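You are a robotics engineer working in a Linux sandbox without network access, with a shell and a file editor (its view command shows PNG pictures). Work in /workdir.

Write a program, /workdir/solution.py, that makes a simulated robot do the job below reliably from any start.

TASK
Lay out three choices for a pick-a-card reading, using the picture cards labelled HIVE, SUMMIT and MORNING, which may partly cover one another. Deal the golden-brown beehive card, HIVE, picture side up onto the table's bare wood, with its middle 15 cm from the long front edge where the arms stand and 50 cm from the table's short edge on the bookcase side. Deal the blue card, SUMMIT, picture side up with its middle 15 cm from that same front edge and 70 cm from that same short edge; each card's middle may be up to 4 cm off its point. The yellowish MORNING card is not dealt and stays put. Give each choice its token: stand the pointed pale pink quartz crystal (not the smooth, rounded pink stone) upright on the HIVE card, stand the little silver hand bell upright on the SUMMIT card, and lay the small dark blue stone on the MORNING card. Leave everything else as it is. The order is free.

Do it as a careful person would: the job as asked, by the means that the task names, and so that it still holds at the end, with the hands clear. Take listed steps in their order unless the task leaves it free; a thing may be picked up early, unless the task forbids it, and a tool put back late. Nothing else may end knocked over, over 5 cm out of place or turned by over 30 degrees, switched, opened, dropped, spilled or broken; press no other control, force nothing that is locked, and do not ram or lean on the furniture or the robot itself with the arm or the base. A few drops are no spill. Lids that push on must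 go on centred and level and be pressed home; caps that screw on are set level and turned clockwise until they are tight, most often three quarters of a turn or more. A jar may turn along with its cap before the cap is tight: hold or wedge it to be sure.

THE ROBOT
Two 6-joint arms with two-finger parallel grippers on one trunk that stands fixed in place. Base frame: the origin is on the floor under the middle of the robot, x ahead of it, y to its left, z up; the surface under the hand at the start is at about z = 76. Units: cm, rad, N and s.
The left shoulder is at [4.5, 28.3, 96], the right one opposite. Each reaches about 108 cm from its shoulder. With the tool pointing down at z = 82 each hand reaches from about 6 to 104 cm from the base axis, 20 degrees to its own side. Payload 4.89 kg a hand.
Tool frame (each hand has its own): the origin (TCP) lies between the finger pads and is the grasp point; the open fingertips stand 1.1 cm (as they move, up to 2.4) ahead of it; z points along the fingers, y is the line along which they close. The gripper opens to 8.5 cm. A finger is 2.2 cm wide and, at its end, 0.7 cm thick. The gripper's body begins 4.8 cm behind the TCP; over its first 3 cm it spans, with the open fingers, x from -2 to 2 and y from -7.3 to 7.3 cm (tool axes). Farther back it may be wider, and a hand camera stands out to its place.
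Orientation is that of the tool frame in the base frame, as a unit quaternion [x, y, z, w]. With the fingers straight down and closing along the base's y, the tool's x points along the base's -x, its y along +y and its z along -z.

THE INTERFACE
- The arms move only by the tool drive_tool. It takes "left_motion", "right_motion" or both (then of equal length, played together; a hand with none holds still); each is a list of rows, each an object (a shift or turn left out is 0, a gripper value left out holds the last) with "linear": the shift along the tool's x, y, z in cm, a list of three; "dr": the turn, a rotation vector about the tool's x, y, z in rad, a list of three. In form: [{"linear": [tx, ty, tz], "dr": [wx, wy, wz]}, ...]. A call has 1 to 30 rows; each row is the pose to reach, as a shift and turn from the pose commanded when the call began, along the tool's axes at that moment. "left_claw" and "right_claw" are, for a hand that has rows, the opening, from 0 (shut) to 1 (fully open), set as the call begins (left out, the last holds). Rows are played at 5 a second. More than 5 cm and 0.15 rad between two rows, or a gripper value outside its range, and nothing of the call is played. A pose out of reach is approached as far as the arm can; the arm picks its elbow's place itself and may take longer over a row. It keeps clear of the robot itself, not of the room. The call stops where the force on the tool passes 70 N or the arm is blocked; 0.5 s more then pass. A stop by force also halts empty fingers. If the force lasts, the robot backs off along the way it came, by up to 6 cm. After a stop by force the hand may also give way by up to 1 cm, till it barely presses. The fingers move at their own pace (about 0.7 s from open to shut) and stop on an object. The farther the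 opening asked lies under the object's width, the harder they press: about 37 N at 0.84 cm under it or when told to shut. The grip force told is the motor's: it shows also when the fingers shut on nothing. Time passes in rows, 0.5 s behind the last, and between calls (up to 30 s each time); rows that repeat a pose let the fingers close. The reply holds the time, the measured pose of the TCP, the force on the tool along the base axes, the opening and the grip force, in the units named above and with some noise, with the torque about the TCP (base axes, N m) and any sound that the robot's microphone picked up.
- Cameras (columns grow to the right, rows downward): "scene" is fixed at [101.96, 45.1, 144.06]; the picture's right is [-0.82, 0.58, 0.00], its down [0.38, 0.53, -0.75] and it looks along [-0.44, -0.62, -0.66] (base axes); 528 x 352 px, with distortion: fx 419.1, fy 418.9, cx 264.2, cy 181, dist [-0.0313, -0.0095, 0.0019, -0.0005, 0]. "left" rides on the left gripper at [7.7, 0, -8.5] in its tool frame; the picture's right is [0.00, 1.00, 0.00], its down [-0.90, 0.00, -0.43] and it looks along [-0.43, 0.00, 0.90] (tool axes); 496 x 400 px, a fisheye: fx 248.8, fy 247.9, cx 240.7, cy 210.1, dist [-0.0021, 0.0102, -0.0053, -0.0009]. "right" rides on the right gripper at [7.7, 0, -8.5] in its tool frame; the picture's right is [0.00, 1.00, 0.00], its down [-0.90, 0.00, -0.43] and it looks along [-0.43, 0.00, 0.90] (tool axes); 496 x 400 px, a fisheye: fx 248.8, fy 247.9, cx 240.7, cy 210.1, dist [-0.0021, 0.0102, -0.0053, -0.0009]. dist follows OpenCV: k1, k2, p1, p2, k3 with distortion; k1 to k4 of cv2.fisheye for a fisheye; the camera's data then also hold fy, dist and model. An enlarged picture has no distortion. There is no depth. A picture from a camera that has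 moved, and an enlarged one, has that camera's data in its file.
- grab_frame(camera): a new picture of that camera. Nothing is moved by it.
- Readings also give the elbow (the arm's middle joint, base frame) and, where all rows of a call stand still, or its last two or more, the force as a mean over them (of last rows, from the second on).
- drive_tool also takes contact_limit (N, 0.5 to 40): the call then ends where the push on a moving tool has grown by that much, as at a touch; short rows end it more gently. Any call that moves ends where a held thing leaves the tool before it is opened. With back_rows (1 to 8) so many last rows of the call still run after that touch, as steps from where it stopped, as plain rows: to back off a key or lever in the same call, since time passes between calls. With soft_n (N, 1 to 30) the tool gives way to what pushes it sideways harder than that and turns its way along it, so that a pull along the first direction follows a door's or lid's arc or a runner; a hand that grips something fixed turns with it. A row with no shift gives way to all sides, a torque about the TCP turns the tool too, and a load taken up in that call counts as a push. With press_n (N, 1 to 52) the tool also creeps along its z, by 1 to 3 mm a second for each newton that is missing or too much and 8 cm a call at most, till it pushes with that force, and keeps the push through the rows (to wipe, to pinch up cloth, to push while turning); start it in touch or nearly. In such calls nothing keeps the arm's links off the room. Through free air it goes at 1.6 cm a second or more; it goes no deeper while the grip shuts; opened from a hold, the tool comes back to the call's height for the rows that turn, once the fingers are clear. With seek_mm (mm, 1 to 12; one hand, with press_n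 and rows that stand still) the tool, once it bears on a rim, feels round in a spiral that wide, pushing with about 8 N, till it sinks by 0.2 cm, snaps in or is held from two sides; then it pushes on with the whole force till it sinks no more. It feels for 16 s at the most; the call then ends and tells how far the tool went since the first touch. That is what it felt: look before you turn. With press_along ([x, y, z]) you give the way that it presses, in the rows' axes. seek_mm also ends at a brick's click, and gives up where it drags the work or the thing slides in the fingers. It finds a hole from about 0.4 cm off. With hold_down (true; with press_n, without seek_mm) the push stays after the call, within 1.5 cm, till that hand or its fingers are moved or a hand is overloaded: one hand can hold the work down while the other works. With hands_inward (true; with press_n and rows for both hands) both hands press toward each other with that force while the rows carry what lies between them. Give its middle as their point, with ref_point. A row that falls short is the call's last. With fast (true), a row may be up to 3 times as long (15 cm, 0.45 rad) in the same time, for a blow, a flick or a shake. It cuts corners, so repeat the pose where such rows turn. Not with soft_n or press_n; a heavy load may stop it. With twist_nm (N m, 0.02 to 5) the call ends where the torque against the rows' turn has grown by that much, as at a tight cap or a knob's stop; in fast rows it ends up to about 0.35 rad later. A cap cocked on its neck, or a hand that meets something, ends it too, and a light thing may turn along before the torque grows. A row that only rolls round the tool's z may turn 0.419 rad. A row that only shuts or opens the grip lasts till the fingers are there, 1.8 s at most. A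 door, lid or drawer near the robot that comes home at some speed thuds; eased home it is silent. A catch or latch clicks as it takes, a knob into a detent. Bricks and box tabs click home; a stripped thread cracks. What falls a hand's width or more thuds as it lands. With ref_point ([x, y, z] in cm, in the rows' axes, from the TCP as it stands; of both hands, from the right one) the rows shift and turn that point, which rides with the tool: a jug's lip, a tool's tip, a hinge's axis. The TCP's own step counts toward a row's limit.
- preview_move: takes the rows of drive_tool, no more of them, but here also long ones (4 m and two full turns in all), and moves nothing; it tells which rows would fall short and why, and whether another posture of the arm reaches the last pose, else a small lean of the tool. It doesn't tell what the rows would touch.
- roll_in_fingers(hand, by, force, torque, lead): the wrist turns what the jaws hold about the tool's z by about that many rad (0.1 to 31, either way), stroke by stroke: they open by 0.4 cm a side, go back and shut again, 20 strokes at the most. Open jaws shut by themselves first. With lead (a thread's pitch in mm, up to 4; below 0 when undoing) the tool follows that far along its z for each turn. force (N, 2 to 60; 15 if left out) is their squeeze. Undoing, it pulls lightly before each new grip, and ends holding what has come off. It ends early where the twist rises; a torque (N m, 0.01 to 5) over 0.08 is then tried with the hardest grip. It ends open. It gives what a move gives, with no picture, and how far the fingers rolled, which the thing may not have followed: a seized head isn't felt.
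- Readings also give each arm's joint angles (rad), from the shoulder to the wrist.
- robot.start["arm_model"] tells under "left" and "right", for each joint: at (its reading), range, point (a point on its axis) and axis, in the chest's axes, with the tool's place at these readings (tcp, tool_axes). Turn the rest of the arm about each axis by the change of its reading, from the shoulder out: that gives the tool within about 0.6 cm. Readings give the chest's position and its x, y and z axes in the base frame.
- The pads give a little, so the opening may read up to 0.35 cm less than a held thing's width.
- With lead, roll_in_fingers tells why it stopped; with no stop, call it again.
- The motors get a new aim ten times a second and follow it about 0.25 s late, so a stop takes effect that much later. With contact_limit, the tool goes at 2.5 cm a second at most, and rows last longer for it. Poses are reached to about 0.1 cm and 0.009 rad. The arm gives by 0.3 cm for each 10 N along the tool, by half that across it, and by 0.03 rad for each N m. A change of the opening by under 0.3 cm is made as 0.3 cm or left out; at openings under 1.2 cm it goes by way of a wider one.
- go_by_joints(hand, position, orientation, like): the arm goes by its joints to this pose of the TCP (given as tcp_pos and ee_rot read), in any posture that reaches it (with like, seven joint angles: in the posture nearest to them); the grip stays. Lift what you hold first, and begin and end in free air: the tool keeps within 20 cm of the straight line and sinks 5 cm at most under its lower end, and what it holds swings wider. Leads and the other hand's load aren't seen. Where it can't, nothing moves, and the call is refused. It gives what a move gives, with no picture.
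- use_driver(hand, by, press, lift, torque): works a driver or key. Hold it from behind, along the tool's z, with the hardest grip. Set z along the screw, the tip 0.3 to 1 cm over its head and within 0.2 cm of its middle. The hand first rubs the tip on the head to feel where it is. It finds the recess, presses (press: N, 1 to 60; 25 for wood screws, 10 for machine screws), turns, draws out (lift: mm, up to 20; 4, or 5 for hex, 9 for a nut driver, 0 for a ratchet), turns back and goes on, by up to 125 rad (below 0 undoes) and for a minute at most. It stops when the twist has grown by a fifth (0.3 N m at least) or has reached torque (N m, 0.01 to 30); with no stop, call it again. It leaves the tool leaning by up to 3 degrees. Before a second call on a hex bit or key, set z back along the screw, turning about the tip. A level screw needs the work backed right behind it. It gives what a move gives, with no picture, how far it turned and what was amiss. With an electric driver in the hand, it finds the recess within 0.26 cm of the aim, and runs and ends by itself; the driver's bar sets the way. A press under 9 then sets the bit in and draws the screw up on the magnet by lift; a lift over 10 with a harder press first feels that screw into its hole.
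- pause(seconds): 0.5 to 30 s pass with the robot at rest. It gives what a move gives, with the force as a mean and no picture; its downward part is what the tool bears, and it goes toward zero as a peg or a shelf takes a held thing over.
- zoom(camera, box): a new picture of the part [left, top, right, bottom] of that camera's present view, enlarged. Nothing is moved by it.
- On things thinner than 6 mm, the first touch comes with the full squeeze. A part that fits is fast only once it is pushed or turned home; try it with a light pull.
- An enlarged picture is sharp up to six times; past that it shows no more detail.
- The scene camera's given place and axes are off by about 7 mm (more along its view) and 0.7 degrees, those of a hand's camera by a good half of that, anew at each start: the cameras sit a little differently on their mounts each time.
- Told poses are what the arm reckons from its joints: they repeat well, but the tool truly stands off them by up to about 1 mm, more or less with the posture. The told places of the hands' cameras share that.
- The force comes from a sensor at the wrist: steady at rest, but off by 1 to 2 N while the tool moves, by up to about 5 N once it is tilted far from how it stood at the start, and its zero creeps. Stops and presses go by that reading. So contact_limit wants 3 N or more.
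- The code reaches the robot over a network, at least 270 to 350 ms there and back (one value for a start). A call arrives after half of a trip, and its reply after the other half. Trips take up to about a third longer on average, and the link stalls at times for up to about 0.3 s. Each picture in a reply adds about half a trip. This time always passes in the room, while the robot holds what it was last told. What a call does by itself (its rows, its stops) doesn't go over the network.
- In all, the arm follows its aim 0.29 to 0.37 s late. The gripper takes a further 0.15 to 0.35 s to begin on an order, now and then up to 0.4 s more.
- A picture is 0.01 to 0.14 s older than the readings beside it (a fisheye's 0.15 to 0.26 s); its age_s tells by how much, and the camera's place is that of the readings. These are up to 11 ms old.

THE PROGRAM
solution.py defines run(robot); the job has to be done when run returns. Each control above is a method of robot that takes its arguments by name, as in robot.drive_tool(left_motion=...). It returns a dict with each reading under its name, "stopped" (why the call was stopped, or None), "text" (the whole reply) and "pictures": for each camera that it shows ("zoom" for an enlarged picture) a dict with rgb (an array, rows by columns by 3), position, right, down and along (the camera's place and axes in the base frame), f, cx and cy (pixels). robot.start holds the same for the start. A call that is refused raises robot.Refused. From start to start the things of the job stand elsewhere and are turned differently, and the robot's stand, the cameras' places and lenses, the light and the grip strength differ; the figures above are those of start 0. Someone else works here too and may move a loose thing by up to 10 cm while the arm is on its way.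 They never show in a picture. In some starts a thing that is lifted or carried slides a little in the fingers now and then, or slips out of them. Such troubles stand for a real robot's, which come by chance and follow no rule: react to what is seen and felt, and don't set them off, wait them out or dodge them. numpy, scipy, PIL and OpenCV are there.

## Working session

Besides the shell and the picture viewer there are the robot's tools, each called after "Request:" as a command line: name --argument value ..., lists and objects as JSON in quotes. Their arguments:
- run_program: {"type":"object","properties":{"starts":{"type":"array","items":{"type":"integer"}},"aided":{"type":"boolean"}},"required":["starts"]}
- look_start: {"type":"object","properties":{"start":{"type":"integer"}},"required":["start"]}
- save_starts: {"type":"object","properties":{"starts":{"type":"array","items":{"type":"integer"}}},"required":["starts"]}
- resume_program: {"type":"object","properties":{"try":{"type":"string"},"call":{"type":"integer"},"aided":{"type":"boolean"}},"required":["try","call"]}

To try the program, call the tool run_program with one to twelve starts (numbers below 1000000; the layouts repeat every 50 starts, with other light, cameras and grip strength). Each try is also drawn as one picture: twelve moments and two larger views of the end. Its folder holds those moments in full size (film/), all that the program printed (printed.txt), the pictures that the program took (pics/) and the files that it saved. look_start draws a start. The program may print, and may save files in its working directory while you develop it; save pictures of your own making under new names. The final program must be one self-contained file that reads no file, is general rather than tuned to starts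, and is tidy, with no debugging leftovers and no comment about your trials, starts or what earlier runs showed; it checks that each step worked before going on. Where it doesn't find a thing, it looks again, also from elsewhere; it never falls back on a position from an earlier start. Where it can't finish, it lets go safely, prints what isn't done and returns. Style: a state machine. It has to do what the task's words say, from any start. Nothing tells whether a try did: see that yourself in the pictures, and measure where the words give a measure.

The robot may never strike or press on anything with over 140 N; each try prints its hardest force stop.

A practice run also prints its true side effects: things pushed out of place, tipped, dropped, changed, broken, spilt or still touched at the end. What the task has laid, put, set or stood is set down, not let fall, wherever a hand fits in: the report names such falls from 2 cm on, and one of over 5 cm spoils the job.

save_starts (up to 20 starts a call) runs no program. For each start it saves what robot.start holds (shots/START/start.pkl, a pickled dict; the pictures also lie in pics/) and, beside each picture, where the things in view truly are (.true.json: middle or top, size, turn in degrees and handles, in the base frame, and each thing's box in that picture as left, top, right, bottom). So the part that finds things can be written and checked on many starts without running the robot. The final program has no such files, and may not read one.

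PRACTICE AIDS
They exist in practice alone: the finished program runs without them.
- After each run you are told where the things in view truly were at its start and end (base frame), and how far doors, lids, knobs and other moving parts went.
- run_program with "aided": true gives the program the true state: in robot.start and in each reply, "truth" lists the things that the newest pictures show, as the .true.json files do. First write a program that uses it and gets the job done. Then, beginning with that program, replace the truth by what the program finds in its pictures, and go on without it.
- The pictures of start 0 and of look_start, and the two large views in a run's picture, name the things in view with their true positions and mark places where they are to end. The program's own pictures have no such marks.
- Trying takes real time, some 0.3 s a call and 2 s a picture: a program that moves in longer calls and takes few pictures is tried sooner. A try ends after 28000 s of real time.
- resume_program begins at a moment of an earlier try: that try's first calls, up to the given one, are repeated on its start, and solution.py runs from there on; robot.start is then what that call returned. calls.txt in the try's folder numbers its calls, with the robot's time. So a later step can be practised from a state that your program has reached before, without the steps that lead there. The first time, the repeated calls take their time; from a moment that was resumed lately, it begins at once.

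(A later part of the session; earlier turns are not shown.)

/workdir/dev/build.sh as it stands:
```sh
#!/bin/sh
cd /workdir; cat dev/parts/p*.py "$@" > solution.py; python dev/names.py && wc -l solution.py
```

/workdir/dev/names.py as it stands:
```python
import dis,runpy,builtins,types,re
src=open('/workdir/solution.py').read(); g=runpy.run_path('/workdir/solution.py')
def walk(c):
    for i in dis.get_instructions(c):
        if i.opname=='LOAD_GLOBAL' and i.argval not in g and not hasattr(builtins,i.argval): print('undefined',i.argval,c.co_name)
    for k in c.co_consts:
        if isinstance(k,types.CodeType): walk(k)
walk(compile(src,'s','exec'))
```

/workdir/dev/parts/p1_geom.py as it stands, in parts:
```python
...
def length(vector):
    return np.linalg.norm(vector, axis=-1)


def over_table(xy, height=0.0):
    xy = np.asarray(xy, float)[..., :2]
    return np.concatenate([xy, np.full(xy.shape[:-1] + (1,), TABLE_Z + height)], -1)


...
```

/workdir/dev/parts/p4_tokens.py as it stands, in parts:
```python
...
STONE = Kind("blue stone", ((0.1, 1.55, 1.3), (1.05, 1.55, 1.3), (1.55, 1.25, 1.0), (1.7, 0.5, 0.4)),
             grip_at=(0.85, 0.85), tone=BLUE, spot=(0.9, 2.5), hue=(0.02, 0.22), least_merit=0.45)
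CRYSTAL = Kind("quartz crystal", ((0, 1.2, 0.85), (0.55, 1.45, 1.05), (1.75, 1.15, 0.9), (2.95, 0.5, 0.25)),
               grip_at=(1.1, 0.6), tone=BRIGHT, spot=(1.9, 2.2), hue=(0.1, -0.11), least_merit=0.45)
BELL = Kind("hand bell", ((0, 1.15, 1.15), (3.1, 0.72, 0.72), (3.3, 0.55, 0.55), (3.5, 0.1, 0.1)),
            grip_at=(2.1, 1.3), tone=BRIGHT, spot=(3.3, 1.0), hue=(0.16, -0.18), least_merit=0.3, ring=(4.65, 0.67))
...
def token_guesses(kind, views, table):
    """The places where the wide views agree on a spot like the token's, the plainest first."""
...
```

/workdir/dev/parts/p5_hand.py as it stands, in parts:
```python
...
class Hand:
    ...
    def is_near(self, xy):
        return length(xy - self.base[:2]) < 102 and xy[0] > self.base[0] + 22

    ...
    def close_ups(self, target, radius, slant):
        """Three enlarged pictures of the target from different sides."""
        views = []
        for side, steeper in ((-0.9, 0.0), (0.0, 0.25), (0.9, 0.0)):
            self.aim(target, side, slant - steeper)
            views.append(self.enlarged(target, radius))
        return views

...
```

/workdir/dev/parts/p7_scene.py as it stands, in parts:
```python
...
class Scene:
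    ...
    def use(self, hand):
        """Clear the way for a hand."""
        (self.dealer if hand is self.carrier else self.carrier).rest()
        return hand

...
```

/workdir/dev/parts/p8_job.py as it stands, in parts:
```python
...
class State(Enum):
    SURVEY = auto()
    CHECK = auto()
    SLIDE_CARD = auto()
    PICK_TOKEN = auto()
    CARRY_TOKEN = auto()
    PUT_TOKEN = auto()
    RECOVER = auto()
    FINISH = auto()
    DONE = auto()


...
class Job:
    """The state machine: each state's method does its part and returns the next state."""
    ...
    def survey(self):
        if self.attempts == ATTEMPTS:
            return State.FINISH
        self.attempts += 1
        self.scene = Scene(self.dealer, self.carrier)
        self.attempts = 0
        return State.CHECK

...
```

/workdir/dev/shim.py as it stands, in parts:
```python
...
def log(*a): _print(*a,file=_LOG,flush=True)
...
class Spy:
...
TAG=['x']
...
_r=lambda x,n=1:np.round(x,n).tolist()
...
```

Request:
run_program --starts '[2,10,7]' --aided true

```text
start 2: the program ran to its end; ended at 2857 s after 968 calls; force stops 0; side effects: none; picture: runs/016_start2/film.png
truly, at the start (base frame, cm): hive card middle [89.6, 8.1, 76.8], its own corners [[81.4, 10.7, 77.1], [84.2, 1.5, 76.3], [97.8, 5.5, 76.4], [95.0, 14.8, 77.1]], 100% lying open; bare table edge top [53.5, 0.0, 76.0], turned -90.0 degrees; summit card middle [90.9, 7.3, 76.6], its own corners [[84.9, 13.5, 77.2], [87.3, -0.5, 76.1], [96.9, 1.2, 76.1], [94.4, 15.1, 77.1]], 100% lying open; quartz crystal middle [101.7, -27.2, 77.5], turned 71.0 degrees; hand bell middle [74.9, -23.8, 78.8], turned -83.0 degrees; blue stone middle [57.7, -44.4, 76.8], turned -174.0 degrees; morning card middle [92.0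, 5.1, 76.1], its own corners [[84.1, 8.6, 76.0], [85.9, -1.0, 76.1], [99.8, 1.6, 76.0], [98.1, 11.1, 76.0]], 100% lying open; purple stone middle [77.5, 41.0, 77.0], turned 145.0 degrees; rain card middle [76.5, 40.9, 76.1], its own corners [[69.1, 45.3, 76.1], [69.7, 35.6, 76.1], [83.9, 36.6, 76.1], [83.2, 46.3, 76.1]], 100% lying open; shelter card middle [76.4, 41.1, 76.2], its own corners [[69.0, 45.5, 76.1], [69.6, 35.8, 76.1], [83.8, 36.7, 76.1], [83.2, 46.4, 76.1]], 100% lying open; bottle cap middle [95.1, 21.4, 83.5], turned -70.0 degrees; marbled begin card middle [76.4, -4.1, 76.1], its own corners [[70.5, 2.1, 76.0], [68.4, -7.4, 76.0], [82.3, -10.4, 76.0], [84.3, -0.9, 76.1]], 100% lying open; marbled breathe card middle [79.4, -2.7, 76.0], its own corners [[71.7, 1.1, 76.0], [73.1, -8.5, 76.0], [87.1, -6.5, 76.0], [85.7, 3.1, 76.0]], 100% lying open; jasper chip middle [91.7, 19.7, 76.3], turned -70.0 degrees; bottle cap middle [97.2, 15.0, 83.5], turned -56.0 degrees; mint oil bottle middle [95.1, 21.4, 80.0], turned -70.0 degrees
truly, at the end (base frame, cm): hive card middle [55.8, 19.2, 76.0], its own corners [[47.6, 21.5, 76.0], [50.7, 12.3, 76.0], [64.1, 16.9, 76.0], [61.0, 26.1, 76.0]], 100% lying open; bare table edge top [53.5, 0.0, 76.0], turned -90.0 degrees; summit card middle [55.2, -0.3, 76.0], its own corners [[49.8, 6.3, 76.0], [51.1, -7.8, 76.0], [60.7, -6.9, 76.0], [59.4, 7.2, 76.0]], 100% lying open; quartz crystal middle [55.5, 19.5, 77.6], turned -142.0 degrees; hand bell middle [55.2, -0.3, 78.8], turned -13.0 degrees; blue stone middle [91.8, 5.1, 76.8], turned 39.0 degrees; morning card middle [92.1, 5.0, 76.0], its own corners [[84.2, 8.5, 76.0], [85.9, -1.1, 76.1], [99.9, 1.5, 76.0], [98.2, 11.0, 76.0]], 100% lying open; renewal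 card middle [76.9, 54.9, 76.2], its own corners [[70.2, 60.3, 76.1], [69.5, 50.6, 76.1], [83.6, 49.5, 76.1], [84.4, 59.2, 76.1]], 100% lying open; pink stone middle [78.0, 54.9, 77.0], turned -74.0 degrees; marbled listen card middle [77.5, -56.5, 76.1], its own corners [[69.9, -52.4, 76.0], [70.9, -62.1, 76.0], [85.1, -60.6, 76.0], [84.0, -51.0, 76.0]], 100% lying open
truly, parts that move: lighter trigger slides from 0 (shut) to 9 (open) mm: -0 at the start, -0 to -0 on the way, -0 at the end; bell clapper turns from -28 (shut) to 28 (open) degrees: 5.9 at the start, -12.7 to 5.9 on the way, -5.8 at the end
Not done: put the blue stone on the MORNING card.

start 10: the program ran to its end; ended at 2536 s after 864 calls; force stops 0; side effects: quartz tipped; bell tipped; picture: runs/016_start10/film.png
truly, at the start (base frame, cm): hive card middle [79.6, 13.1, 76.8], its own corners [[71.4, 15.7, 77.1], [74.2, 6.5, 76.3], [87.8, 10.5, 76.4], [85.0, 19.8, 77.1]], 100% lying open; bare table edge top [43.5, 5.0, 76.0], turned -90.0 degrees; summit card middle [80.9, 12.3, 76.6], its own corners [[74.9, 18.5, 77.2], [77.3, 4.5, 76.1], [86.9, 6.2, 76.1], [84.4, 20.1, 77.1]], 100% lying open; quartz crystal middle [73.2, -11.5, 77.5], turned 38.0 degrees; hand bell middle [83.8, -17.7, 78.8], turned -175.0 degrees; blue stone middle [38.4, 2.7, 76.8], turned -79.0 degrees; morning card middle [82.0, 10.1, 76.1], its own corners [[74.1, 13.6, 76.0], [75.9, 4.0, 76.1], [89.8, 6.6, 76.0], [88.1, 16.1, 76.0]], 100% lying open; purple stone middle [67.5, 46.0, 77.0], turned 145.0 degrees; shelter card middle [66.4, 46.1, 76.2], its own corners [[59.0, 50.5, 76.1], [59.6, 40.8, 76.1], [73.8, 41.7, 76.1], [73.2, 51.4, 76.1]], 100% lying open; rain card middle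 [66.5, 45.9, 76.1], its own corners [[59.1, 50.3, 76.1], [59.7, 40.6, 76.1], [73.9, 41.6, 76.1], [73.2, 51.3, 76.1]], 100% lying open; marbled begin card middle [66.4, 0.9, 76.1], its own corners [[60.5, 7.1, 76.0], [58.4, -2.4, 76.0], [72.3, -5.4, 76.0], [74.3, 4.1, 76.1]], 100% lying open; marbled breathe card middle [69.4, 2.3, 76.0], its own corners [[61.7, 6.1, 76.0], [63.1, -3.5, 76.0], [77.1, -1.5, 76.0], [75.7, 8.1, 76.0]], 100% lying open; bottle cap middle [85.1, 26.4, 83.5], turned -70.0 degrees; trust card middle [67.0, -37.6, 76.9], its own corners [[59.8, -32.9, 76.8], [60.0, -42.6, 76.8], [74.2, -42.3, 76.9], [74.0, -32.6, 76.9]], 100% lying open; moss card middle [67.0, -37.5, 76.8], its own corners [[59.8, -32.8, 76.8], [60.0, -42.5, 76.8], [74.2, -42.2, 76.8], [74.0, -32.5, 76.8]], 100% lying open; breeze card middle [67.0, -37.5, 76.8], its own corners [[59.7, -32.9, 76.7], [60.0, -42.6, 76.7], [74.2, -42.2, 76.7], [73.9, -32.5, 76.7]], 100% lying open
truly, at the end (base frame, cm): hive card middle [45.2, 24.6, 76.1], its own corners [[37.1, 27.4, 76.0], [39.6, 18.1, 76.0], [53.4, 21.8, 76.0], [50.8, 31.1, 76.0]], 100% lying open; bare table edge top [43.5, 5.0, 76.0], turned -90.0 degrees; summit card middle [45.3, 4.8, 76.0], its own corners [[38.8, 10.5, 76.0], [42.5, -3.3, 76.0], [51.8, -0.8, 76.0], [48.2, 13.0, 76.0]], 100% lying open; quartz crystal middle [40.9, -18.5, 76.8], turned -152.0 degrees; hand bell middle [50.6, -28.9, 76.7], turned 93.0 degrees; blue stone middle [81.7, 10.2, 76.9], turned 28.0 degrees; morning card middle [81.9, 10.1, 76.0], its own corners [[74.1, 13.7, 76.0], [75.8, 4.1, 76.1], [89.8, 6.5, 76.0], [88.1, 16.1, 76.0]], 100% lying open; pink stone middle [68.0, 59.9, 77.0], turned -74.0 degrees; renewal card middle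 [66.9, 59.9, 76.2], its own corners [[60.2, 65.3, 76.1], [59.5, 55.6, 76.1], [73.6, 54.5, 76.1], [74.4, 64.2, 76.1]], 100% lying open; marbled listen card middle [67.5, -51.5, 76.1], its own corners [[59.9, -47.4, 76.0], [60.9, -57.1, 76.0], [75.1, -55.6, 76.0], [74.0, -45.9, 76.0]], 100% lying open; purple stone middle [67.5, 46.0, 77.0], turned 145.0 degrees; shelter card middle [66.4, 46.1, 76.2], its own corners [[59.0, 50.5, 76.1], [59.6, 40.8, 76.1], [73.8, 41.7, 76.1], [73.2, 51.4, 76.1]], 100% lying open; rain card middle [66.5, 45.9, 76.1], its own corners [[59.1, 50.3, 76.1], [59.7, 40.6, 76.1], [73.9, 41.6, 76.1], [73.2, 51.3, 76.1]], 100% lying open; trust card middle [67.0, -37.6, 76.9], its own corners [[59.8, -32.9, 76.8], [60.0, -42.6, 76.8], [74.2, -42.3, 76.9], [74.0, -32.6, 76.9]], 100% lying open; moss card middle [67.0, -37.5, 76.8], its own corners [[59.8, -32.8, 76.8], [60.0, -42.5, 76.8], [74.2, -42.2, 76.8], [74.0, -32.5, 76.8]], 100% lying open; gate card middle [67.0, -37.5, 76.7], its own corners [[59.9, -32.8, 76.6], [60.0, -42.5, 76.6], [74.2, -42.3, 76.6], [74.1, -32.6, 76.6]], 100% lying open
truly, parts that move: lighter trigger slides from 0 (shut) to 9 (open) mm: -0 at the start, -0 to -0 on the way, -0 at the end; bell clapper turns from -28 (shut) to 28 (open) degrees: -8.1 at the start, -8.1 to 13.6 on the way, 13.3 at the end
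Not done: put the hand bell on the SUMMIT card; put the quartz crystal on the HIVE card.

start 7: the program ran to its end; ended at 2021 s after 724 calls; force stops 0; side effects: quartz tipped; bell tipped; picture: runs/016_start7/film.png
truly, at the start (base frame, cm): hive card middle [84.6, 8.1, 76.8], its own corners [[76.4, 10.7, 77.1], [79.2, 1.5, 76.3], [92.8, 5.5, 76.4], [90.0, 14.8, 77.1]], 100% lying open; bare table edge top [48.5, 0.0, 76.0], turned -90.0 degrees; summit card middle [85.9, 7.3, 76.6], its own corners [[79.9, 13.5, 77.2], [82.3, -0.5, 76.1], [91.9, 1.2, 76.1], [89.4, 15.1, 77.1]], 100% lying open; quartz crystal middle [87.3, -26.3, 77.5], turned -53.0 degrees; hand bell middle [88.1, -15.4, 78.8], turned 99.0 degrees; blue stone middle [41.6, -22.6, 76.8], turned -170.0 degrees; morning card middle [87.0, 5.1, 76.1], its own corners [[79.1, 8.6, 76.0], [80.9, -1.0, 76.1], [94.8, 1.6, 76.0], [93.1, 11.1, 76.0]], 100% lying open; trust card middle [72.0, -42.6, 76.9], its own corners [[64.8, -37.9, 76.8], [65.0, -47.6, 76.8], [79.2, -47.3, 76.9], [79.0, -37.6, 76.9]], 100% lying open; moss card middle [72.0, -42.5, 76.8], its own corners [[64.8, -37.8, 76.8], [65.0, -47.5, 76.8], [79.2, -47.2, 76.8], [79.0, -37.5, 76.8]], 100% lying open; ember card middle [71.9, -42.5, 76.5], its own corners [[64.7, -37.8, 76.4], [64.9, -47.5, 76.4], [79.1, -47.2, 76.5], [78.9, -37.5, 76.4]], 100% lying open; frost card middle [72.0, -42.5, 76.3], its own corners [[64.8, -37.7, 76.2], [65.0, -47.4, 76.2], [79.2, -47.2, 76.2], [79.0, -37.5, 76.2]], 100% lying open; harvest card middle [72.0, -42.5, 76.1], its own corners [[64.8, -37.8, 76.1], [65.0, -47.5, 76.1], [79.2, -47.2, 76.1], [79.0, -37.5, 76.1]], 100% lying open; lighter trigger middle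 [85.4, -38.5, 76.9], slid to -0.0 (shut 0.0, open 0.9); candle lighter middle [85.6, -41.3, 76.9], turned -90.0 degrees; bottle cap middle [90.1, 21.4, 83.5], turned -70.0 degrees; marbled listen card middle [72.5, -56.5, 76.1], its own corners [[64.9, -52.4, 76.0], [65.9, -62.1, 76.0], [80.1, -60.6, 76.0], [79.0, -51.0, 76.0]], 100% lying open
truly, at the end (base frame, cm): hive card middle [50.5, 20.1, 76.1], its own corners [[42.1, 22.0, 76.0], [45.6, 13.0, 76.0], [58.8, 18.2, 76.0], [55.3, 27.2, 76.0]], 100% lying open; bare table edge top [48.5, 0.0, 76.0], turned -90.0 degrees; summit card middle [50.2, -0.1, 76.0], its own corners [[42.9, 4.4, 76.0], [48.6, -8.6, 76.0], [57.5, -4.7, 76.0], [51.8, 8.3, 76.0]], 100% lying open; quartz crystal middle [48.0, -26.0, 76.8], turned 50.0 degrees; hand bell middle [49.7, -23.8, 76.7], turned -135.0 degrees; blue stone middle [86.6, 5.3, 76.8], turned -142.0 degrees; morning card middle [86.9, 5.2, 76.1], its own corners [[79.0, 8.7, 76.0], [80.8, -0.9, 76.1], [94.8, 1.8, 76.0], [92.9, 11.3, 76.0]], 100% lying open; renewal card middle [71.9, 54.9, 76.2], its own corners [[65.2, 60.3, 76.1], [64.5, 50.6, 76.1], [78.6, 49.5, 76.1], [79.4, 59.2, 76.1]], 100% lying open; pink stone middle [73.0, 54.9, 77.0], turned -74.0 degrees; marbled listen card middle [72.5, -56.5, 76.1], its own corners [[64.9, -52.4, 76.0], [65.9, -62.1, 76.0], [80.1, -60.6, 76.0], [79.0, -51.0, 76.0]], 100% lying open; trust card middle [72.0, -42.6, 76.9], its own corners [[64.8, -37.9, 76.8], [65.0, -47.6, 76.8], [79.2, -47.3, 76.9], [79.0, -37.6, 76.9]], 100% lying open; shelter card middle [71.4, 41.1, 76.2], its own corners [[64.0, 45.5, 76.1], [64.6, 35.8, 76.1], [78.8, 36.7, 76.1], [78.2, 46.4, 76.1]], 100% lying open; purple stone middle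 [72.5, 41.0, 77.0], turned 145.0 degrees; rain card middle [71.5, 40.9, 76.1], its own corners [[64.1, 45.3, 76.1], [64.7, 35.6, 76.1], [78.9, 36.6, 76.1], [78.2, 46.3, 76.1]], 100% lying open
truly, parts that move: lighter trigger slides from 0 (shut) to 9 (open) mm: -0 at the start, -0 to -0 on the way, -0 at the end; card box lid turns from 0 (shut) to 105 (open) degrees: -0 at the start, -0 to -0 on the way, -0 at the end; bell clapper turns from -28 (shut) to 28 (open) degrees: -13.2 at the start, -13.2 to 3 on the way, -7 at the end
Not done: put the hand bell on the SUMMIT card; put the quartz crystal on the HIVE card.
```

```bash
cd /workdir; python dev/sm.py 016 | sed 's/stopped in row \([0-9]*\) (right hand): the held thing left the tool; the commanded pose is now the measured one/LEFT\1/g; s/CARRY_TOKEN //g; s/ from fingers//g; s/ 4\.0 / /g; s/crystal \[/[/g; s/bell \[/[/g; s/stone \[/[/g' | cut -c1-620
```

```text
start10 err 1.47 stone0.78 crystal0.67 bell0.46 card0.84 hHI0.64 hSU0.91 hst0.87 hbe0.39 hcr0.57 :: t2.72|t3.37|g2.52|t2.9|t2.7|t2.73|g1.89|t3.91|g1.96|  184 r 549.9 [46.36,21.67,81.87] gap 0.0 16.7 LEFT10|!crystal slipped|g1.96|t2.9|g1.96|
|!DROP [48.7,22.9] 100 @219|[48.1,23.2] LYING 0.14|[48.0,22.2] LYING 11.0 0.55|[48.1,22.2] LYING 0.59|g2.72|  243 r 713.5 [48.06,22.24,81.84] gap 0.0 15.9 LEFT9|!crystal slipped|[46.1,19.8] LYING 0.66|g2.75|t2.85|[42.4,-20.4] LYING 0.76|g2.72|t2.58|g2.01|t2.9|!OK 0 0.2|g1.89|  311 r 923.8 [49.12,0.46,82.85] gap 0.32 16.8 LEFT7|
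|!DROP [80.7,-15.4] 98 @315|[79.3,-15.7] LYING 0.75|g2.28|t2.76|[42.2,-20.4] LYING 0.67|g2.01|t2.9|g1.84|t3.85|!OK 0 0.1|g1.96|
|!DROP [64.3,-6.2] 101 @383|[63.3,-6.3] LYING 0.87|g2.75|t2.82|[42.2,-20.3] LYING 0.75|g2.72|t2.57|g2.01|t2.97|!OK 0 0.3|g1.84|
|!DROP [50.0,3.6] 98 @452|[42.4,0.2] LYING 0.17|[48.8,2.7] LYING 11.0 0.52|[48.8,2.7] LYING 0.59|g2.28|t2.79|[42.2,-20.3] LYING 0.50|g2.01|t2.96|g1.8|t3.87|!OK 0 0.2|g2.48|
|!DROP [77.4,7.0] 4 @531|!OK 4 5.5|g1.96|
|!DROP [70.0,5.1] 97 @546|[69.1,5.5] LYING 0.60|g2.75|t2.77|[42.0,-20.3] LYING 0.77|g2.72|t2.58|g2.01|  594 r 1757.6 [41.89,-20.35,81.89] gap 0.0 17.1 LEFT9|!crystal slipped|g2.01|  610 r 1800.1 [39.6,-15.12,81.85] gap 0.0 16.3 LEFT5|!crystal slipped|[39.2,-16.3] up -0.05|[38.4,-14.9] LYING 11.0 0.81|[38.4,-15.0] LYING 0.78|g2.69|t2.8|[42.2,-20.4] LYING 0.67|g2.6|t2.61|g1.96|  673 r 1982.3 [41.87,-20.81,81.85] gap 0.0 16.6 LEFT8|!crystal slipped|[41.3,-19.4] LYING 0.70|!FAIL 101 43.3|g1.84|
|!DROP [65.2,-1.2] 98 @691|[64.0,-1.8] LYING 0.52|g2.28|t2.63|[49.3,-29.6] LYING 0.52|g2.31|t2.8|[49.3,-29.7] LYING 0.53|g2.31|t2.74|[49.3,-29.6] LYING 0.52|g2.28|t2.75|[49.3,-29.6] LYING 0.53|g2.28|t2.83|[49.2,-29.6] LYING 0.53|g2.31|t2.81|[49.3,-29.5] LYING 0.52|g2.31|t2.78|[49.3,-29.6] LYING 0.53|!FAIL 98 34.1|g2.48|
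|!DROP [57.1,-22.3] 0 @826|[64.9,-16.0] up -0.03|[57.1,-22.3] up 11.0 0.78|g2.48|t2.93|!OK 0 0.2|!Not done: put hand bell on SUMMIT card; put crystal on HIVE card.
start2 err 1.41 stone0.73 crystal0.59 bell0.42 card0.86 hHI0.79 hSU0.93 hst0.85 hbe0.3 hcr0.63 :: t2.72|t3.24|g2.48|t3.03|t2.62|t2.68|g1.88|t3.91|g1.99|t2.93|g1.96|
|!DROP [70.5,-2.1] 101 @205|[69.7,-2.3] LYING 0.66|g2.71|t2.83|[52.3,-25.4] LYING 0.60|g2.56|t2.63|g2.08|t2.89|!OK 0 0.7|g1.88|
|!DROP [80.1,-17.1] 95 @274|[78.9,-21.5] LYING 0.09|[79.0,-17.6] LYING 11.0 0.44|[79.0,-17.6] LYING 0.44|g2.28|t2.81|[52.1,-25.3] LYING 0.49|g1.96|t3.06|g1.92|t3.85|!OK 0 0.0|g1.92|
|!DROP [85.1,-16.5] 99 @354|[85.6,-15.7] LYING 0.86|g2.68|t2.8|[52.3,-25.5] LYING 0.64|g2.59|t2.6|g1.92|t2.94|!OK 0 0.5|g1.92|
|!DROP [87.4,-18.1] 98 @424|[86.2,-18.6] LYING 0.70|g2.28|t2.75|[52.3,-25.4] LYING 0.68|g1.96|t3.04|g1.88|t3.96|!OK 0 0.1|g2.48|
|!DROP [52.4,-31.6] 169 @493|[54.7,-30.9] LYING -0.37|[52.6,-31.6] up 11.0 0.66|g2.59|t2.94|[91.8,5.0] LYING 0.63|!PICK_TOKEN token cannot be gripped where it is|!PICK_TOKEN token cannot be gripped where it is|!PICK_TOKEN token cannot be gripped where it is|!PICK_TOKEN token cannot be gripped where it is|!PICK_TOKEN token cannot be gripped where it is|!PICK_TOKEN token cannot be gripped where it is|!FAIL 166 0.3|g1.96|
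|!DROP [70.5,-1.9] 100 @539|[70.2,-1.0] LYING 0.77|g2.71|t2.81|[52.5,-25.2] LYING 0.53|g2.64|t2.6|g1.96|t2.88|!OK 0 0.6|g1.92|
|!DROP [67.7,0.5] 98 @609|[66.5,-0.3] LYING 0.61|g2.33|t2.75|[52.3,-25.3] LYING 0.69|g1.96|t3.06|g1.88|t3.85|!OK 0 0.1|g1.99|
|!DROP [70.2,3.8] 99 @677|[70.0,4.7] LYING 0.96|g2.68|t2.82|[52.2,-25.4] LYING 0.60|g2.56|t2.6|g1.92|t2.92|!OK 0 0.7|g1.92|
|!DROP [59.6,5.2] 99 @747|[58.4,4.5] LYING 0.57|g2.28|t2.67|[52.2,-25.3] LYING 0.51|g1.96|t3.08|g1.88|t3.96|!OK 0 0.2|g1.99|
|!DROP [77.2,-29.0] 101 @816|[69.0,-21.0] LYING 0.27|[76.8,-29.7] LYING 11.0 1.02|[76.8,-29.7] LYING 0.86|g2.76|t2.86|[52.3,-25.3] LYING 0.73|g2.68|t2.64|g1.96|t2.87|!OK 0 0.4|g1.92|
|!DROP [80.7,-21.0] 98 @896|[74.9,-21.1] LYING 0.11|[79.5,-21.1] LYING 11.0 0.68|[79.4,-21.1] LYING 0.65|g2.28|t2.77|[52.2,-25.5] LYING 0.70|g1.96|t3.07|g1.88|t3.88|!OK 0 0.0|!Not done: put blue stone on MORNING card.
start7 err 56.11 stone0.7 crystal0.6 bell0.45 card0.85 hHI0.77 hSU0.86 hst0.75 hbe0.37 hcr0.23 :: t2.72|t3.13|g2.47|t3.05|t2.67|t2.68|g1.85|t3.93|g1.97|  182 r 529.9 [65.83,-12.45,81.79] gap 0.0 30.8 LEFT24|!crystal slipped|[67.9,-16.2] LYING 0.98|g2.76|t2.84|[47.3,-24.8] LYING 0.62|g2.71|t2.55|g2.09|t2.94|g1.99|
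|!DROP [63.9,3.6] 101 @254|[63.2,2.9] LYING 0.74|g2.71|t2.95|[47.3,-24.8] LYING 0.67|g2.69|t2.57|g1.99|  303 r 876.1 [45.73,-19.58,81.86] gap 0.0 28.1 LEFT5|!crystal slipped|[45.1,-21.5] LYING -0.08|[43.0,-22.1] LYING 11.0 0.70|[43.0,-22.1] LYING 0.73|g2.64|t2.89|[47.3,-25.0] LYING 0.59|g2.59|  350 r 1016.3 [46.84,-26.35,81.62] gap 0.0 29.7 LEFT8|!crystal slipped|[45.3,-25.3] LYING 0.43|[45.3,-25.3] LYING 11.0 0.44|[45.2,-25.3] LYING 0.47|!PICK_TOKEN crystal is not where it was|[45.3,-25.3] LYING 0.47|g2.09|t2.86|[47.5,-24.8] LYING 0.25|[47.5,-24.9] LYING 11.0 0.25|[85.9,-25.2] LYING 0.19|[63.9,-67.1] LYING 0.27|
|!DROP [73.6,-13.5] 0 @477|[78.6,-14.5] LYING 0.11|[73.6,-13.3] up 11.0 0.34|g1.85|t3.95|!OK 0 0.2|g1.85|  518 r 1448.8 [48.21,1.8,82.86] gap 0.31 33.7 LEFT9|
|!DROP [46.7,3.4] 95 @522|[45.7,2.5] LYING 0.36|g2.33|t5.19|[47.6,-24.7] up 0.19|[49.5,-21.2] LYING 11.0 0.33|[49.5,-21.1] LYING 0.46|g1.97|t2.9|g1.8|  581 r 1621.1 [49.16,-21.27,82.39] gap 0.0 27.8 LEFT6|!hand bell slipped|[46.1,-20.3] LYING 0.35|g2.35|t4.68|[48.6,-22.7] LYING 0.60|!PICK_TOKEN fingers met something on their way to hand bell|[48.5,-22.7] LYING 0.63|!PICK_TOKEN fingers met something on their way to hand bell|[48.5,-22.7] LYING 0.62|!PICK_TOKEN fingers met something on their way to hand bell|[48.5,-22.7] LYING 0.61|!FAIL 98 23.7|g2.47|
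|!DROP [57.3,-29.9] 169 @654|[59.5,-27.5] LYING -0.43|[57.3,-29.7] up 11.0 0.69|g2.69|t2.92|!OK 171 0.4|g2.52|
|!DROP [74.6,-0.1] 165 @699|g2.57|t2.85|!OK 171 0.3|!Not done: put hand bell on SUMMIT card; put crystal on HIVE card.
```

```bash
cd /workdir && awk '/^  350 r/{f=1} /DROP bell/{if(f)exit} f' runs/016_start7/log.txt | grep '^##' | sed 's/^## //; s/, /,/g; s/tok crystal //; s/quartz crystal//' | cut -c1-100 | paste -sd'|'; ls runs/016_start7/v0[34]*re_crystal.pkl | sed 's/.*v0//; s/_.*//' | paste -sd' '; cat dev/vm.py
```

```text
PRINT CARRY_TOKEN the  slipped from the fingers|[45.3,-25.3] yaw 0.0 LYING r 4.0 s 0.55 m 0.43|[45.3,-25.3] yaw -0.07 LYING r 11.0 s 0.56 m 0.44|[45.2,-25.3] yaw -0.04 LYING r 4.0 s 0.60 m 0.47|true  [45.0,-26.4,76.9] -35.0 109 err 1.13|route [45.2,-25.3] [46.2,-25.1] [47.2,-25.0]|carry [-1.61,0.0] [-0.45,0.0] [0.0,0.0,1.8] near 0.0|hoverd 0.27 m 0.23|PRINT PICK_TOKEN the  is not where it was|[45.3,-25.3] yaw -0.05 LYING r 4.0 s 0.59 m 0.47|true  [45.0,-26.4,76.9] -35.0 109 err 1.14|route [45.3,-25.3] [46.3,-25.1] [47.2,-25.0]|carry [-1.62,0.0] [-0.45,0.0] [0.0,0.0,1.8] near 0.0|hoverd 0.36 m 0.24|grip 2.09 2.84|touch True 2.86 gap 2.09|[47.5,-24.8] yaw 1.04 LYING r 4.0 s 0.54 m 0.25|[47.5,-24.9] yaw 1.05 LYING r 11.0 s 0.54 m 0.25|[85.9,-25.2] yaw 4.01 LYING r 4.0 s 0.20 m 0.19|[63.9,-67.1] yaw 5.96 LYING r 4.0 s 0.30 m 0.27|[97.5,-54.6] yaw 2.56 LYING r 4.0 s 0.43 m 0.31|[86.3,-30.8] yaw 0.3 LYING r 4.0 s 0.49 m 0.44|[93.2,-62.7] yaw 0.86 up r 4.0 s 0.54 m -0.05|[87.5,14.2] yaw 3.82 LYING r 4.0 s 0.71 m 0.47|true  [48.1,-25.7,76.9] 19.0 113 err 56.11|PRINT FAIL 113 45.9|route [50.0,0.0] [64.4,-13.1] [78.7,-14.2]|carry [0.76,0.3] [0.37,0.3] [0.0,0.0,1.8] near 0.0|grip 1.8 3.87|PRINT
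309 311 313 315 317 319 321 323 325 339 341 343 356 358 360 362 364 366 368 370 372 379 381 383 397 399 401 403 405 407 409 411 413 415 417 419 421 423 425 427 429 431 433 435 437 465 467 469
# montage of shim views: vm.py OUT COLS SIZE files
import sys,cv2,pickle,numpy as np
out=sys.argv[1]; cols=int(sys.argv[2]); S=int(sys.argv[3]); ims=[]
for f in sys.argv[4:]:
    i=cv2.imdecode(pickle.load(open(f,'rb'))['rgb'],-1)[...,::-1]; k=S/max(i.shape[:2]); i=cv2.resize(i,None,fx=k,fy=k,interpolation=cv2.INTER_AREA)
    c=np.zeros((S,S,3),np.uint8); c[:i.shape[0],:i.shape[1]]=i[:S,:S]
    cv2.putText(c,f.split('start')[-1][:-4],(2,11),0,0.38,(0,255,0),1); ims.append(c)
while len(ims)%cols: ims.append(ims[0]*0)
cv2.imwrite(out,np.vstack([np.hstack(ims[i:i+cols]) for i in range(0,len(ims),cols)]))
```

```bash
cd /workdir && python dev/vm.py dev/out/a.png 4 260 runs/016_start7/v0{356,358,360,397,399,401,423,435}_re_crystal.pkl
```

```text
(no output)
```

View /workdir/dev/out/a.png

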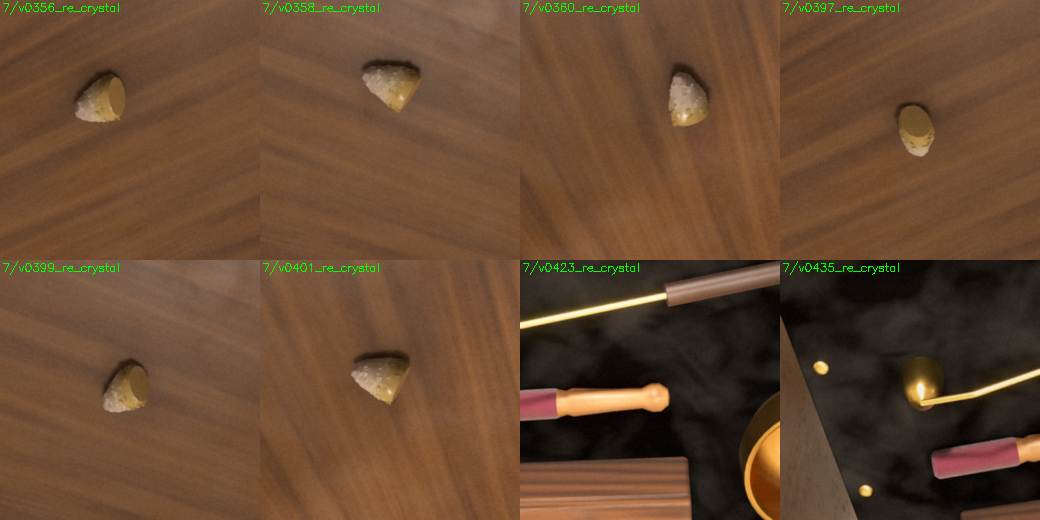

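```bash
cd /workdir/dev && cat > e8.py <<'EOF'
def run(robot):
    robot=Spy(robot); job=Job(robot); job.survey(); sc=job.scene; done=[]
    for kind,n in ((CRYSTAL,14),(BELL,8),(STONE,4)):
        TAG[0]=kind.name.split()[1]
        G=[xy for xy in token_guesses(kind,sc.overview,sc.table) if job.carrier.is_near(xy)][:n]; log('## leads',kind.name,_r(G,0))
        for xy in G:
            if any(length(xy-d)<2 for d in done): continue
            done.append(xy)
            try: sc.use(job.carrier).close_ups(over_table(xy,2.0),7.5,.75)
            except Trouble as t: log('## PRINT',t)
EOF
./build.sh dev/shim.py dev/e8.py
```

```text
1312 solution.py
```

Request:
run_program --starts '[57,113]' --aided true

```text
start 57: the program ran to its end; ended at 366 s after 160 calls; force stops 0; side effects: none; picture: runs/017_start57/film.png
truly, at the start (base frame, cm): hive card middle [84.6, 8.1, 76.8], its own corners [[76.4, 10.7, 77.1], [79.2, 1.5, 76.3], [92.8, 5.5, 76.4], [90.0, 14.8, 77.1]], 100% lying open; bare table edge top [48.5, 0.0, 76.0], turned -90.0 degrees; summit card middle [85.9, 7.3, 76.6], its own corners [[79.9, 13.5, 77.2], [82.3, -0.5, 76.1], [91.9, 1.2, 76.1], [89.4, 15.1, 77.1]], 100% lying open; quartz crystal middle [87.3, -26.3, 77.5], turned -53.0 degrees; hand bell middle [88.1, -15.4, 78.8], turned 99.0 degrees; blue stone middle [41.6, -22.6, 76.8], turned -170.0 degrees; morning card middle [87.0, 5.1, 76.1], its own corners [[79.1, 8.6, 76.0], [80.9, -1.0, 76.1], [94.8, 1.6, 76.0], [93.1, 11.1, 76.0]], 100% lying open; purple stone middle [72.5, 41.0, 77.0], turned 145.0 degrees; rain card middle [71.5, 40.9, 76.1], its own corners [[64.1, 45.3, 76.1], [64.7, 35.6, 76.1], [78.9, 36.6, 76.1], [78.2, 46.3, 76.1]],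 100% lying open; shelter card middle [71.4, 41.1, 76.2], its own corners [[64.0, 45.5, 76.1], [64.6, 35.8, 76.1], [78.8, 36.7, 76.1], [78.2, 46.4, 76.1]], 100% lying open; bottle cap middle [90.1, 21.4, 83.5], turned -70.0 degrees; trust card middle [72.0, -42.6, 76.9], its own corners [[64.8, -37.9, 76.8], [65.0, -47.6, 76.8], [79.2, -47.3, 76.9], [79.0, -37.6, 76.9]], 100% lying open; moss card middle [72.0, -42.5, 76.8], its own corners [[64.8, -37.8, 76.8], [65.0, -47.5, 76.8], [79.2, -47.2, 76.8], [79.0, -37.5, 76.8]], 100% lying open; breeze card middle [72.0, -42.5, 76.8], its own corners [[64.7, -37.9, 76.7], [65.0, -47.6, 76.7], [79.2, -47.2, 76.7], [78.9, -37.5, 76.7]], 100% lying open; orchard card middle [72.0, -42.5, 76.7], its own corners [[64.8, -37.8, 76.7], [65.0, -47.5, 76.7], [79.2, -47.2, 76.7], [79.0, -37.5, 76.7]], 100% lying open; gate card middle [72.0, -42.5, 76.7], its own corners [[64.9, -37.8, 76.6], [65.0, -47.5, 76.6], [79.2, -47.3, 76.6], [79.1, -37.6, 76.6]], 100% lying open
truly, at the end (base frame, cm): hive card middle [84.6, 8.1, 76.8], its own corners [[76.4, 10.7, 77.1], [79.2, 1.5, 76.3], [92.8, 5.5, 76.4], [90.0, 14.8, 77.1]], 100% lying open; bare table edge top [48.5, 0.0, 76.0], turned -90.0 degrees; summit card middle [85.9, 7.3, 76.6], its own corners [[79.9, 13.5, 77.2], [82.3, -0.5, 76.1], [91.9, 1.2, 76.1], [89.4, 15.1, 77.1]], 100% lying open; quartz crystal middle [87.3, -26.3, 77.5], turned -53.0 degrees; hand bell middle [88.1, -15.4, 78.8], turned 99.0 degrees; blue stone middle [41.6, -22.6, 76.8], turned -170.0 degrees; morning card middle [87.0, 5.1, 76.1], its own corners [[79.1, 8.6, 76.0], [80.9, -1.0, 76.1], [94.8, 1.6, 76.0], [93.1, 11.1, 76.0]], 100% lying open; marbled listen card middle [72.5, -56.5, 76.1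], its own corners [[64.9, -52.4, 76.0], [65.9, -62.1, 76.0], [80.1, -60.6, 76.0], [79.0, -51.0, 76.0]], 100% lying open; candle snuffer middle [93.2, -53.4, 77.9], turned -88.0 degrees; wooden mallet middle [99.7, -57.7, 76.9], turned -93.0 degrees; water bowl middle [101.5, -88.8, 83.0], turned -90.0 degrees; trust card middle [72.0, -42.6, 76.9], its own corners [[64.8, -37.9, 76.8], [65.0, -47.6, 76.8], [79.2, -47.3, 76.9], [79.0, -37.6, 76.9]], 100% lying open; renewal card middle [71.9, 54.9, 76.2], its own corners [[65.2, 60.3, 76.1], [64.5, 50.6, 76.1], [78.6, 49.5, 76.1], [79.4, 59.2, 76.1]], 100% lying open; pink stone middle [73.0, 54.9, 77.0], turned -74.0 degrees; path card middle [72.0, -42.6, 76.3], its own corners [[64.8, -37.9, 76.3], [65.1, -47.6, 76.3], [79.3, -47.2, 76.3], [79.0, -37.5, 76.3]], 100% lying open; card box lid middle [112.9, -57.5, 80.7], turned to -0.0 degrees (shut 0.0, open 105.0)
truly, parts that move: lighter trigger slides from 0 (shut) to 9 (open) mm: -0 at the start, -0 to -0 on the way, -0 at the end; card box lid turns from 0 (shut) to 105 (open) degrees: -0 at the start, -0 to -0 on the way, -0 at the end

start 113: the program ran to its end; ended at 293 s after 131 calls; force stops 0; side effects: none; picture: runs/017_start113/film.png
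truly, at the start (base frame, cm): hive card middle [89.6, 8.1, 76.8], its own corners [[81.4, 10.7, 77.1], [84.2, 1.5, 76.3], [97.8, 5.5, 76.4], [95.0, 14.8, 77.1]], 100% lying open; bare table edge top [53.5, 0.0, 76.0], turned -90.0 degrees; summit card middle [90.9, 7.3, 76.6], its own corners [[84.9, 13.5, 77.2], [87.3, -0.5, 76.1], [96.9, 1.2, 76.1], [94.4, 15.1, 77.1]], 100% lying open; quartz crystal middle [103.2, -32.4, 77.5], turned -14.0 degrees; hand bell middle [85.9, -19.9, 78.8], turned -90.0 degrees; blue stone middle [55.5, -9.0, 76.8], turned -92.0 degrees; morning card middle [92.0, 5.1, 76.1], its own corners [[84.1, 8.6, 76.0], [85.9, -1.0, 76.1], [99.8, 1.6, 76.0], [98.1, 11.1, 76.0]], 100% lying open; purple stone middle [77.5, 41.0, 77.0], turned 145.0 degrees; shelter card middle [76.4, 41.1, 76.2], its own corners [[69.0, 45.5, 76.1], [69.6, 35.8, 76.1], [83.8, 36.7, 76.1], [83.2, 46.4, 76.1]], 100% lying open; rain card middle [76.5, 40.9, 76.1], its own corners [[69.1, 45.3, 76.1], [69.7, 35.6, 76.1], [83.9, 36.6, 76.1], [83.2, 46.3, 76.1]], 100% lying open; bottle cap middle [95.1, 21.4, 83.5], turned -70.0 degrees; white tealight middle [92.5, 33.0, 76.7], turned -90.0 degrees; jasper chip middle [91.7, 19.7, 76.3], turned -70.0 degrees; pink stone middle [78.0, 54.9, 77.0], turned -74.0 degrees; renewal card middle [76.9, 54.9, 76.2], its own corners [[70.2, 60.3, 76.1], [69.5, 50.6, 76.1], [83.6, 49.5, 76.1], [84.4, 59.2, 76.1]], 100% lying open; mint oil bottle middle [95.1, 21.4, 80.0], turned -70.0 degrees
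truly, at the end (base frame, cm): hive card middle [89.6, 8.1, 76.8], its own corners [[81.4, 10.7, 77.1], [84.2, 1.5, 76.3], [97.8, 5.5, 76.4], [95.0, 14.8, 77.1]], 100% lying open; bare table edge top [53.5, 0.0, 76.0], turned -90.0 degrees; summit card middle [90.9, 7.3, 76.6], its own corners [[84.9, 13.5, 77.2], [87.3, -0.5, 76.1], [96.9, 1.2, 76.1], [94.4, 15.1, 77.1]], 100% lying open; quartz crystal middle [103.2, -32.4, 77.5], turned -14.0 degrees; hand bell middle [85.9, -19.9, 78.8], turned -90.0 degrees; blue stone middle [55.5, -9.0, 76.8], turned -92.0 degrees; morning card middle [92.0, 5.1, 76.1], its own corners [[84.1, 8.6, 76.0], [85.9, -1.0, 76.1], [99.8, 1.6, 76.0], [98.1, 11.1, 76.0]], 100% lying open; marbled listen card middle [77.5, -56.5, 76.1], its own corners [[69.9, -52.4, 76.0], [70.9, -62.1, 76.0], [85.1, -60.6, 76.0], [84.0, -51.0, 76.0]], 100% lying open; water bowl middle [106.5, -88.8, 83.0], turned -90.0 degrees; candle snuffer middle [98.2, -53.4, 77.9], turned -88.0 degrees; wooden mallet middle [104.7, -57.7, 76.9], turned -93.0 degrees; trust card middle [77.0, -42.6, 76.9], its own corners [[69.8, -37.9, 76.8], [70.0, -47.6, 76.8], [84.2, -47.3, 76.9], [84.0, -37.6, 76.9]], 100% lying open; gate card middle [77.0, -42.5, 76.7], its own corners [[69.9, -37.8, 76.6], [70.0, -47.5, 76.6], [84.2, -47.3, 76.6], [84.1, -37.6, 76.6]], 100% lying open; well card middle [77.0, -42.5, 76.4], its own corners [[69.9, -37.8, 76.3], [70.0, -47.5, 76.3], [84.2, -47.3, 76.3], [84.1, -37.6, 76.3]], 100% lying open; path card middle [77.0, -42.6, 76.3], its own corners [[69.8, -37.9, 76.3], [70.1, -47.6, 76.3], [84.3, -47.2, 76.3], [84.0, -37.5, 76.3]], 100% lying open; patience card middle [77.0, -42.5, 76.0], its own corners [[69.9, -37.7, 76.0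], [70.0, -47.4, 76.0], [84.2, -47.4, 76.0], [84.1, -37.7, 76.0]], 100% lying open
truly, parts that move: lighter trigger slides from 0 (shut) to 9 (open) mm: -0 at the start, -0 to -0 on the way, -0 at the end; card box lid turns from 0 (shut) to 105 (open) degrees: -0 at the start, -0 to -0 on the way, -0 at the end
```

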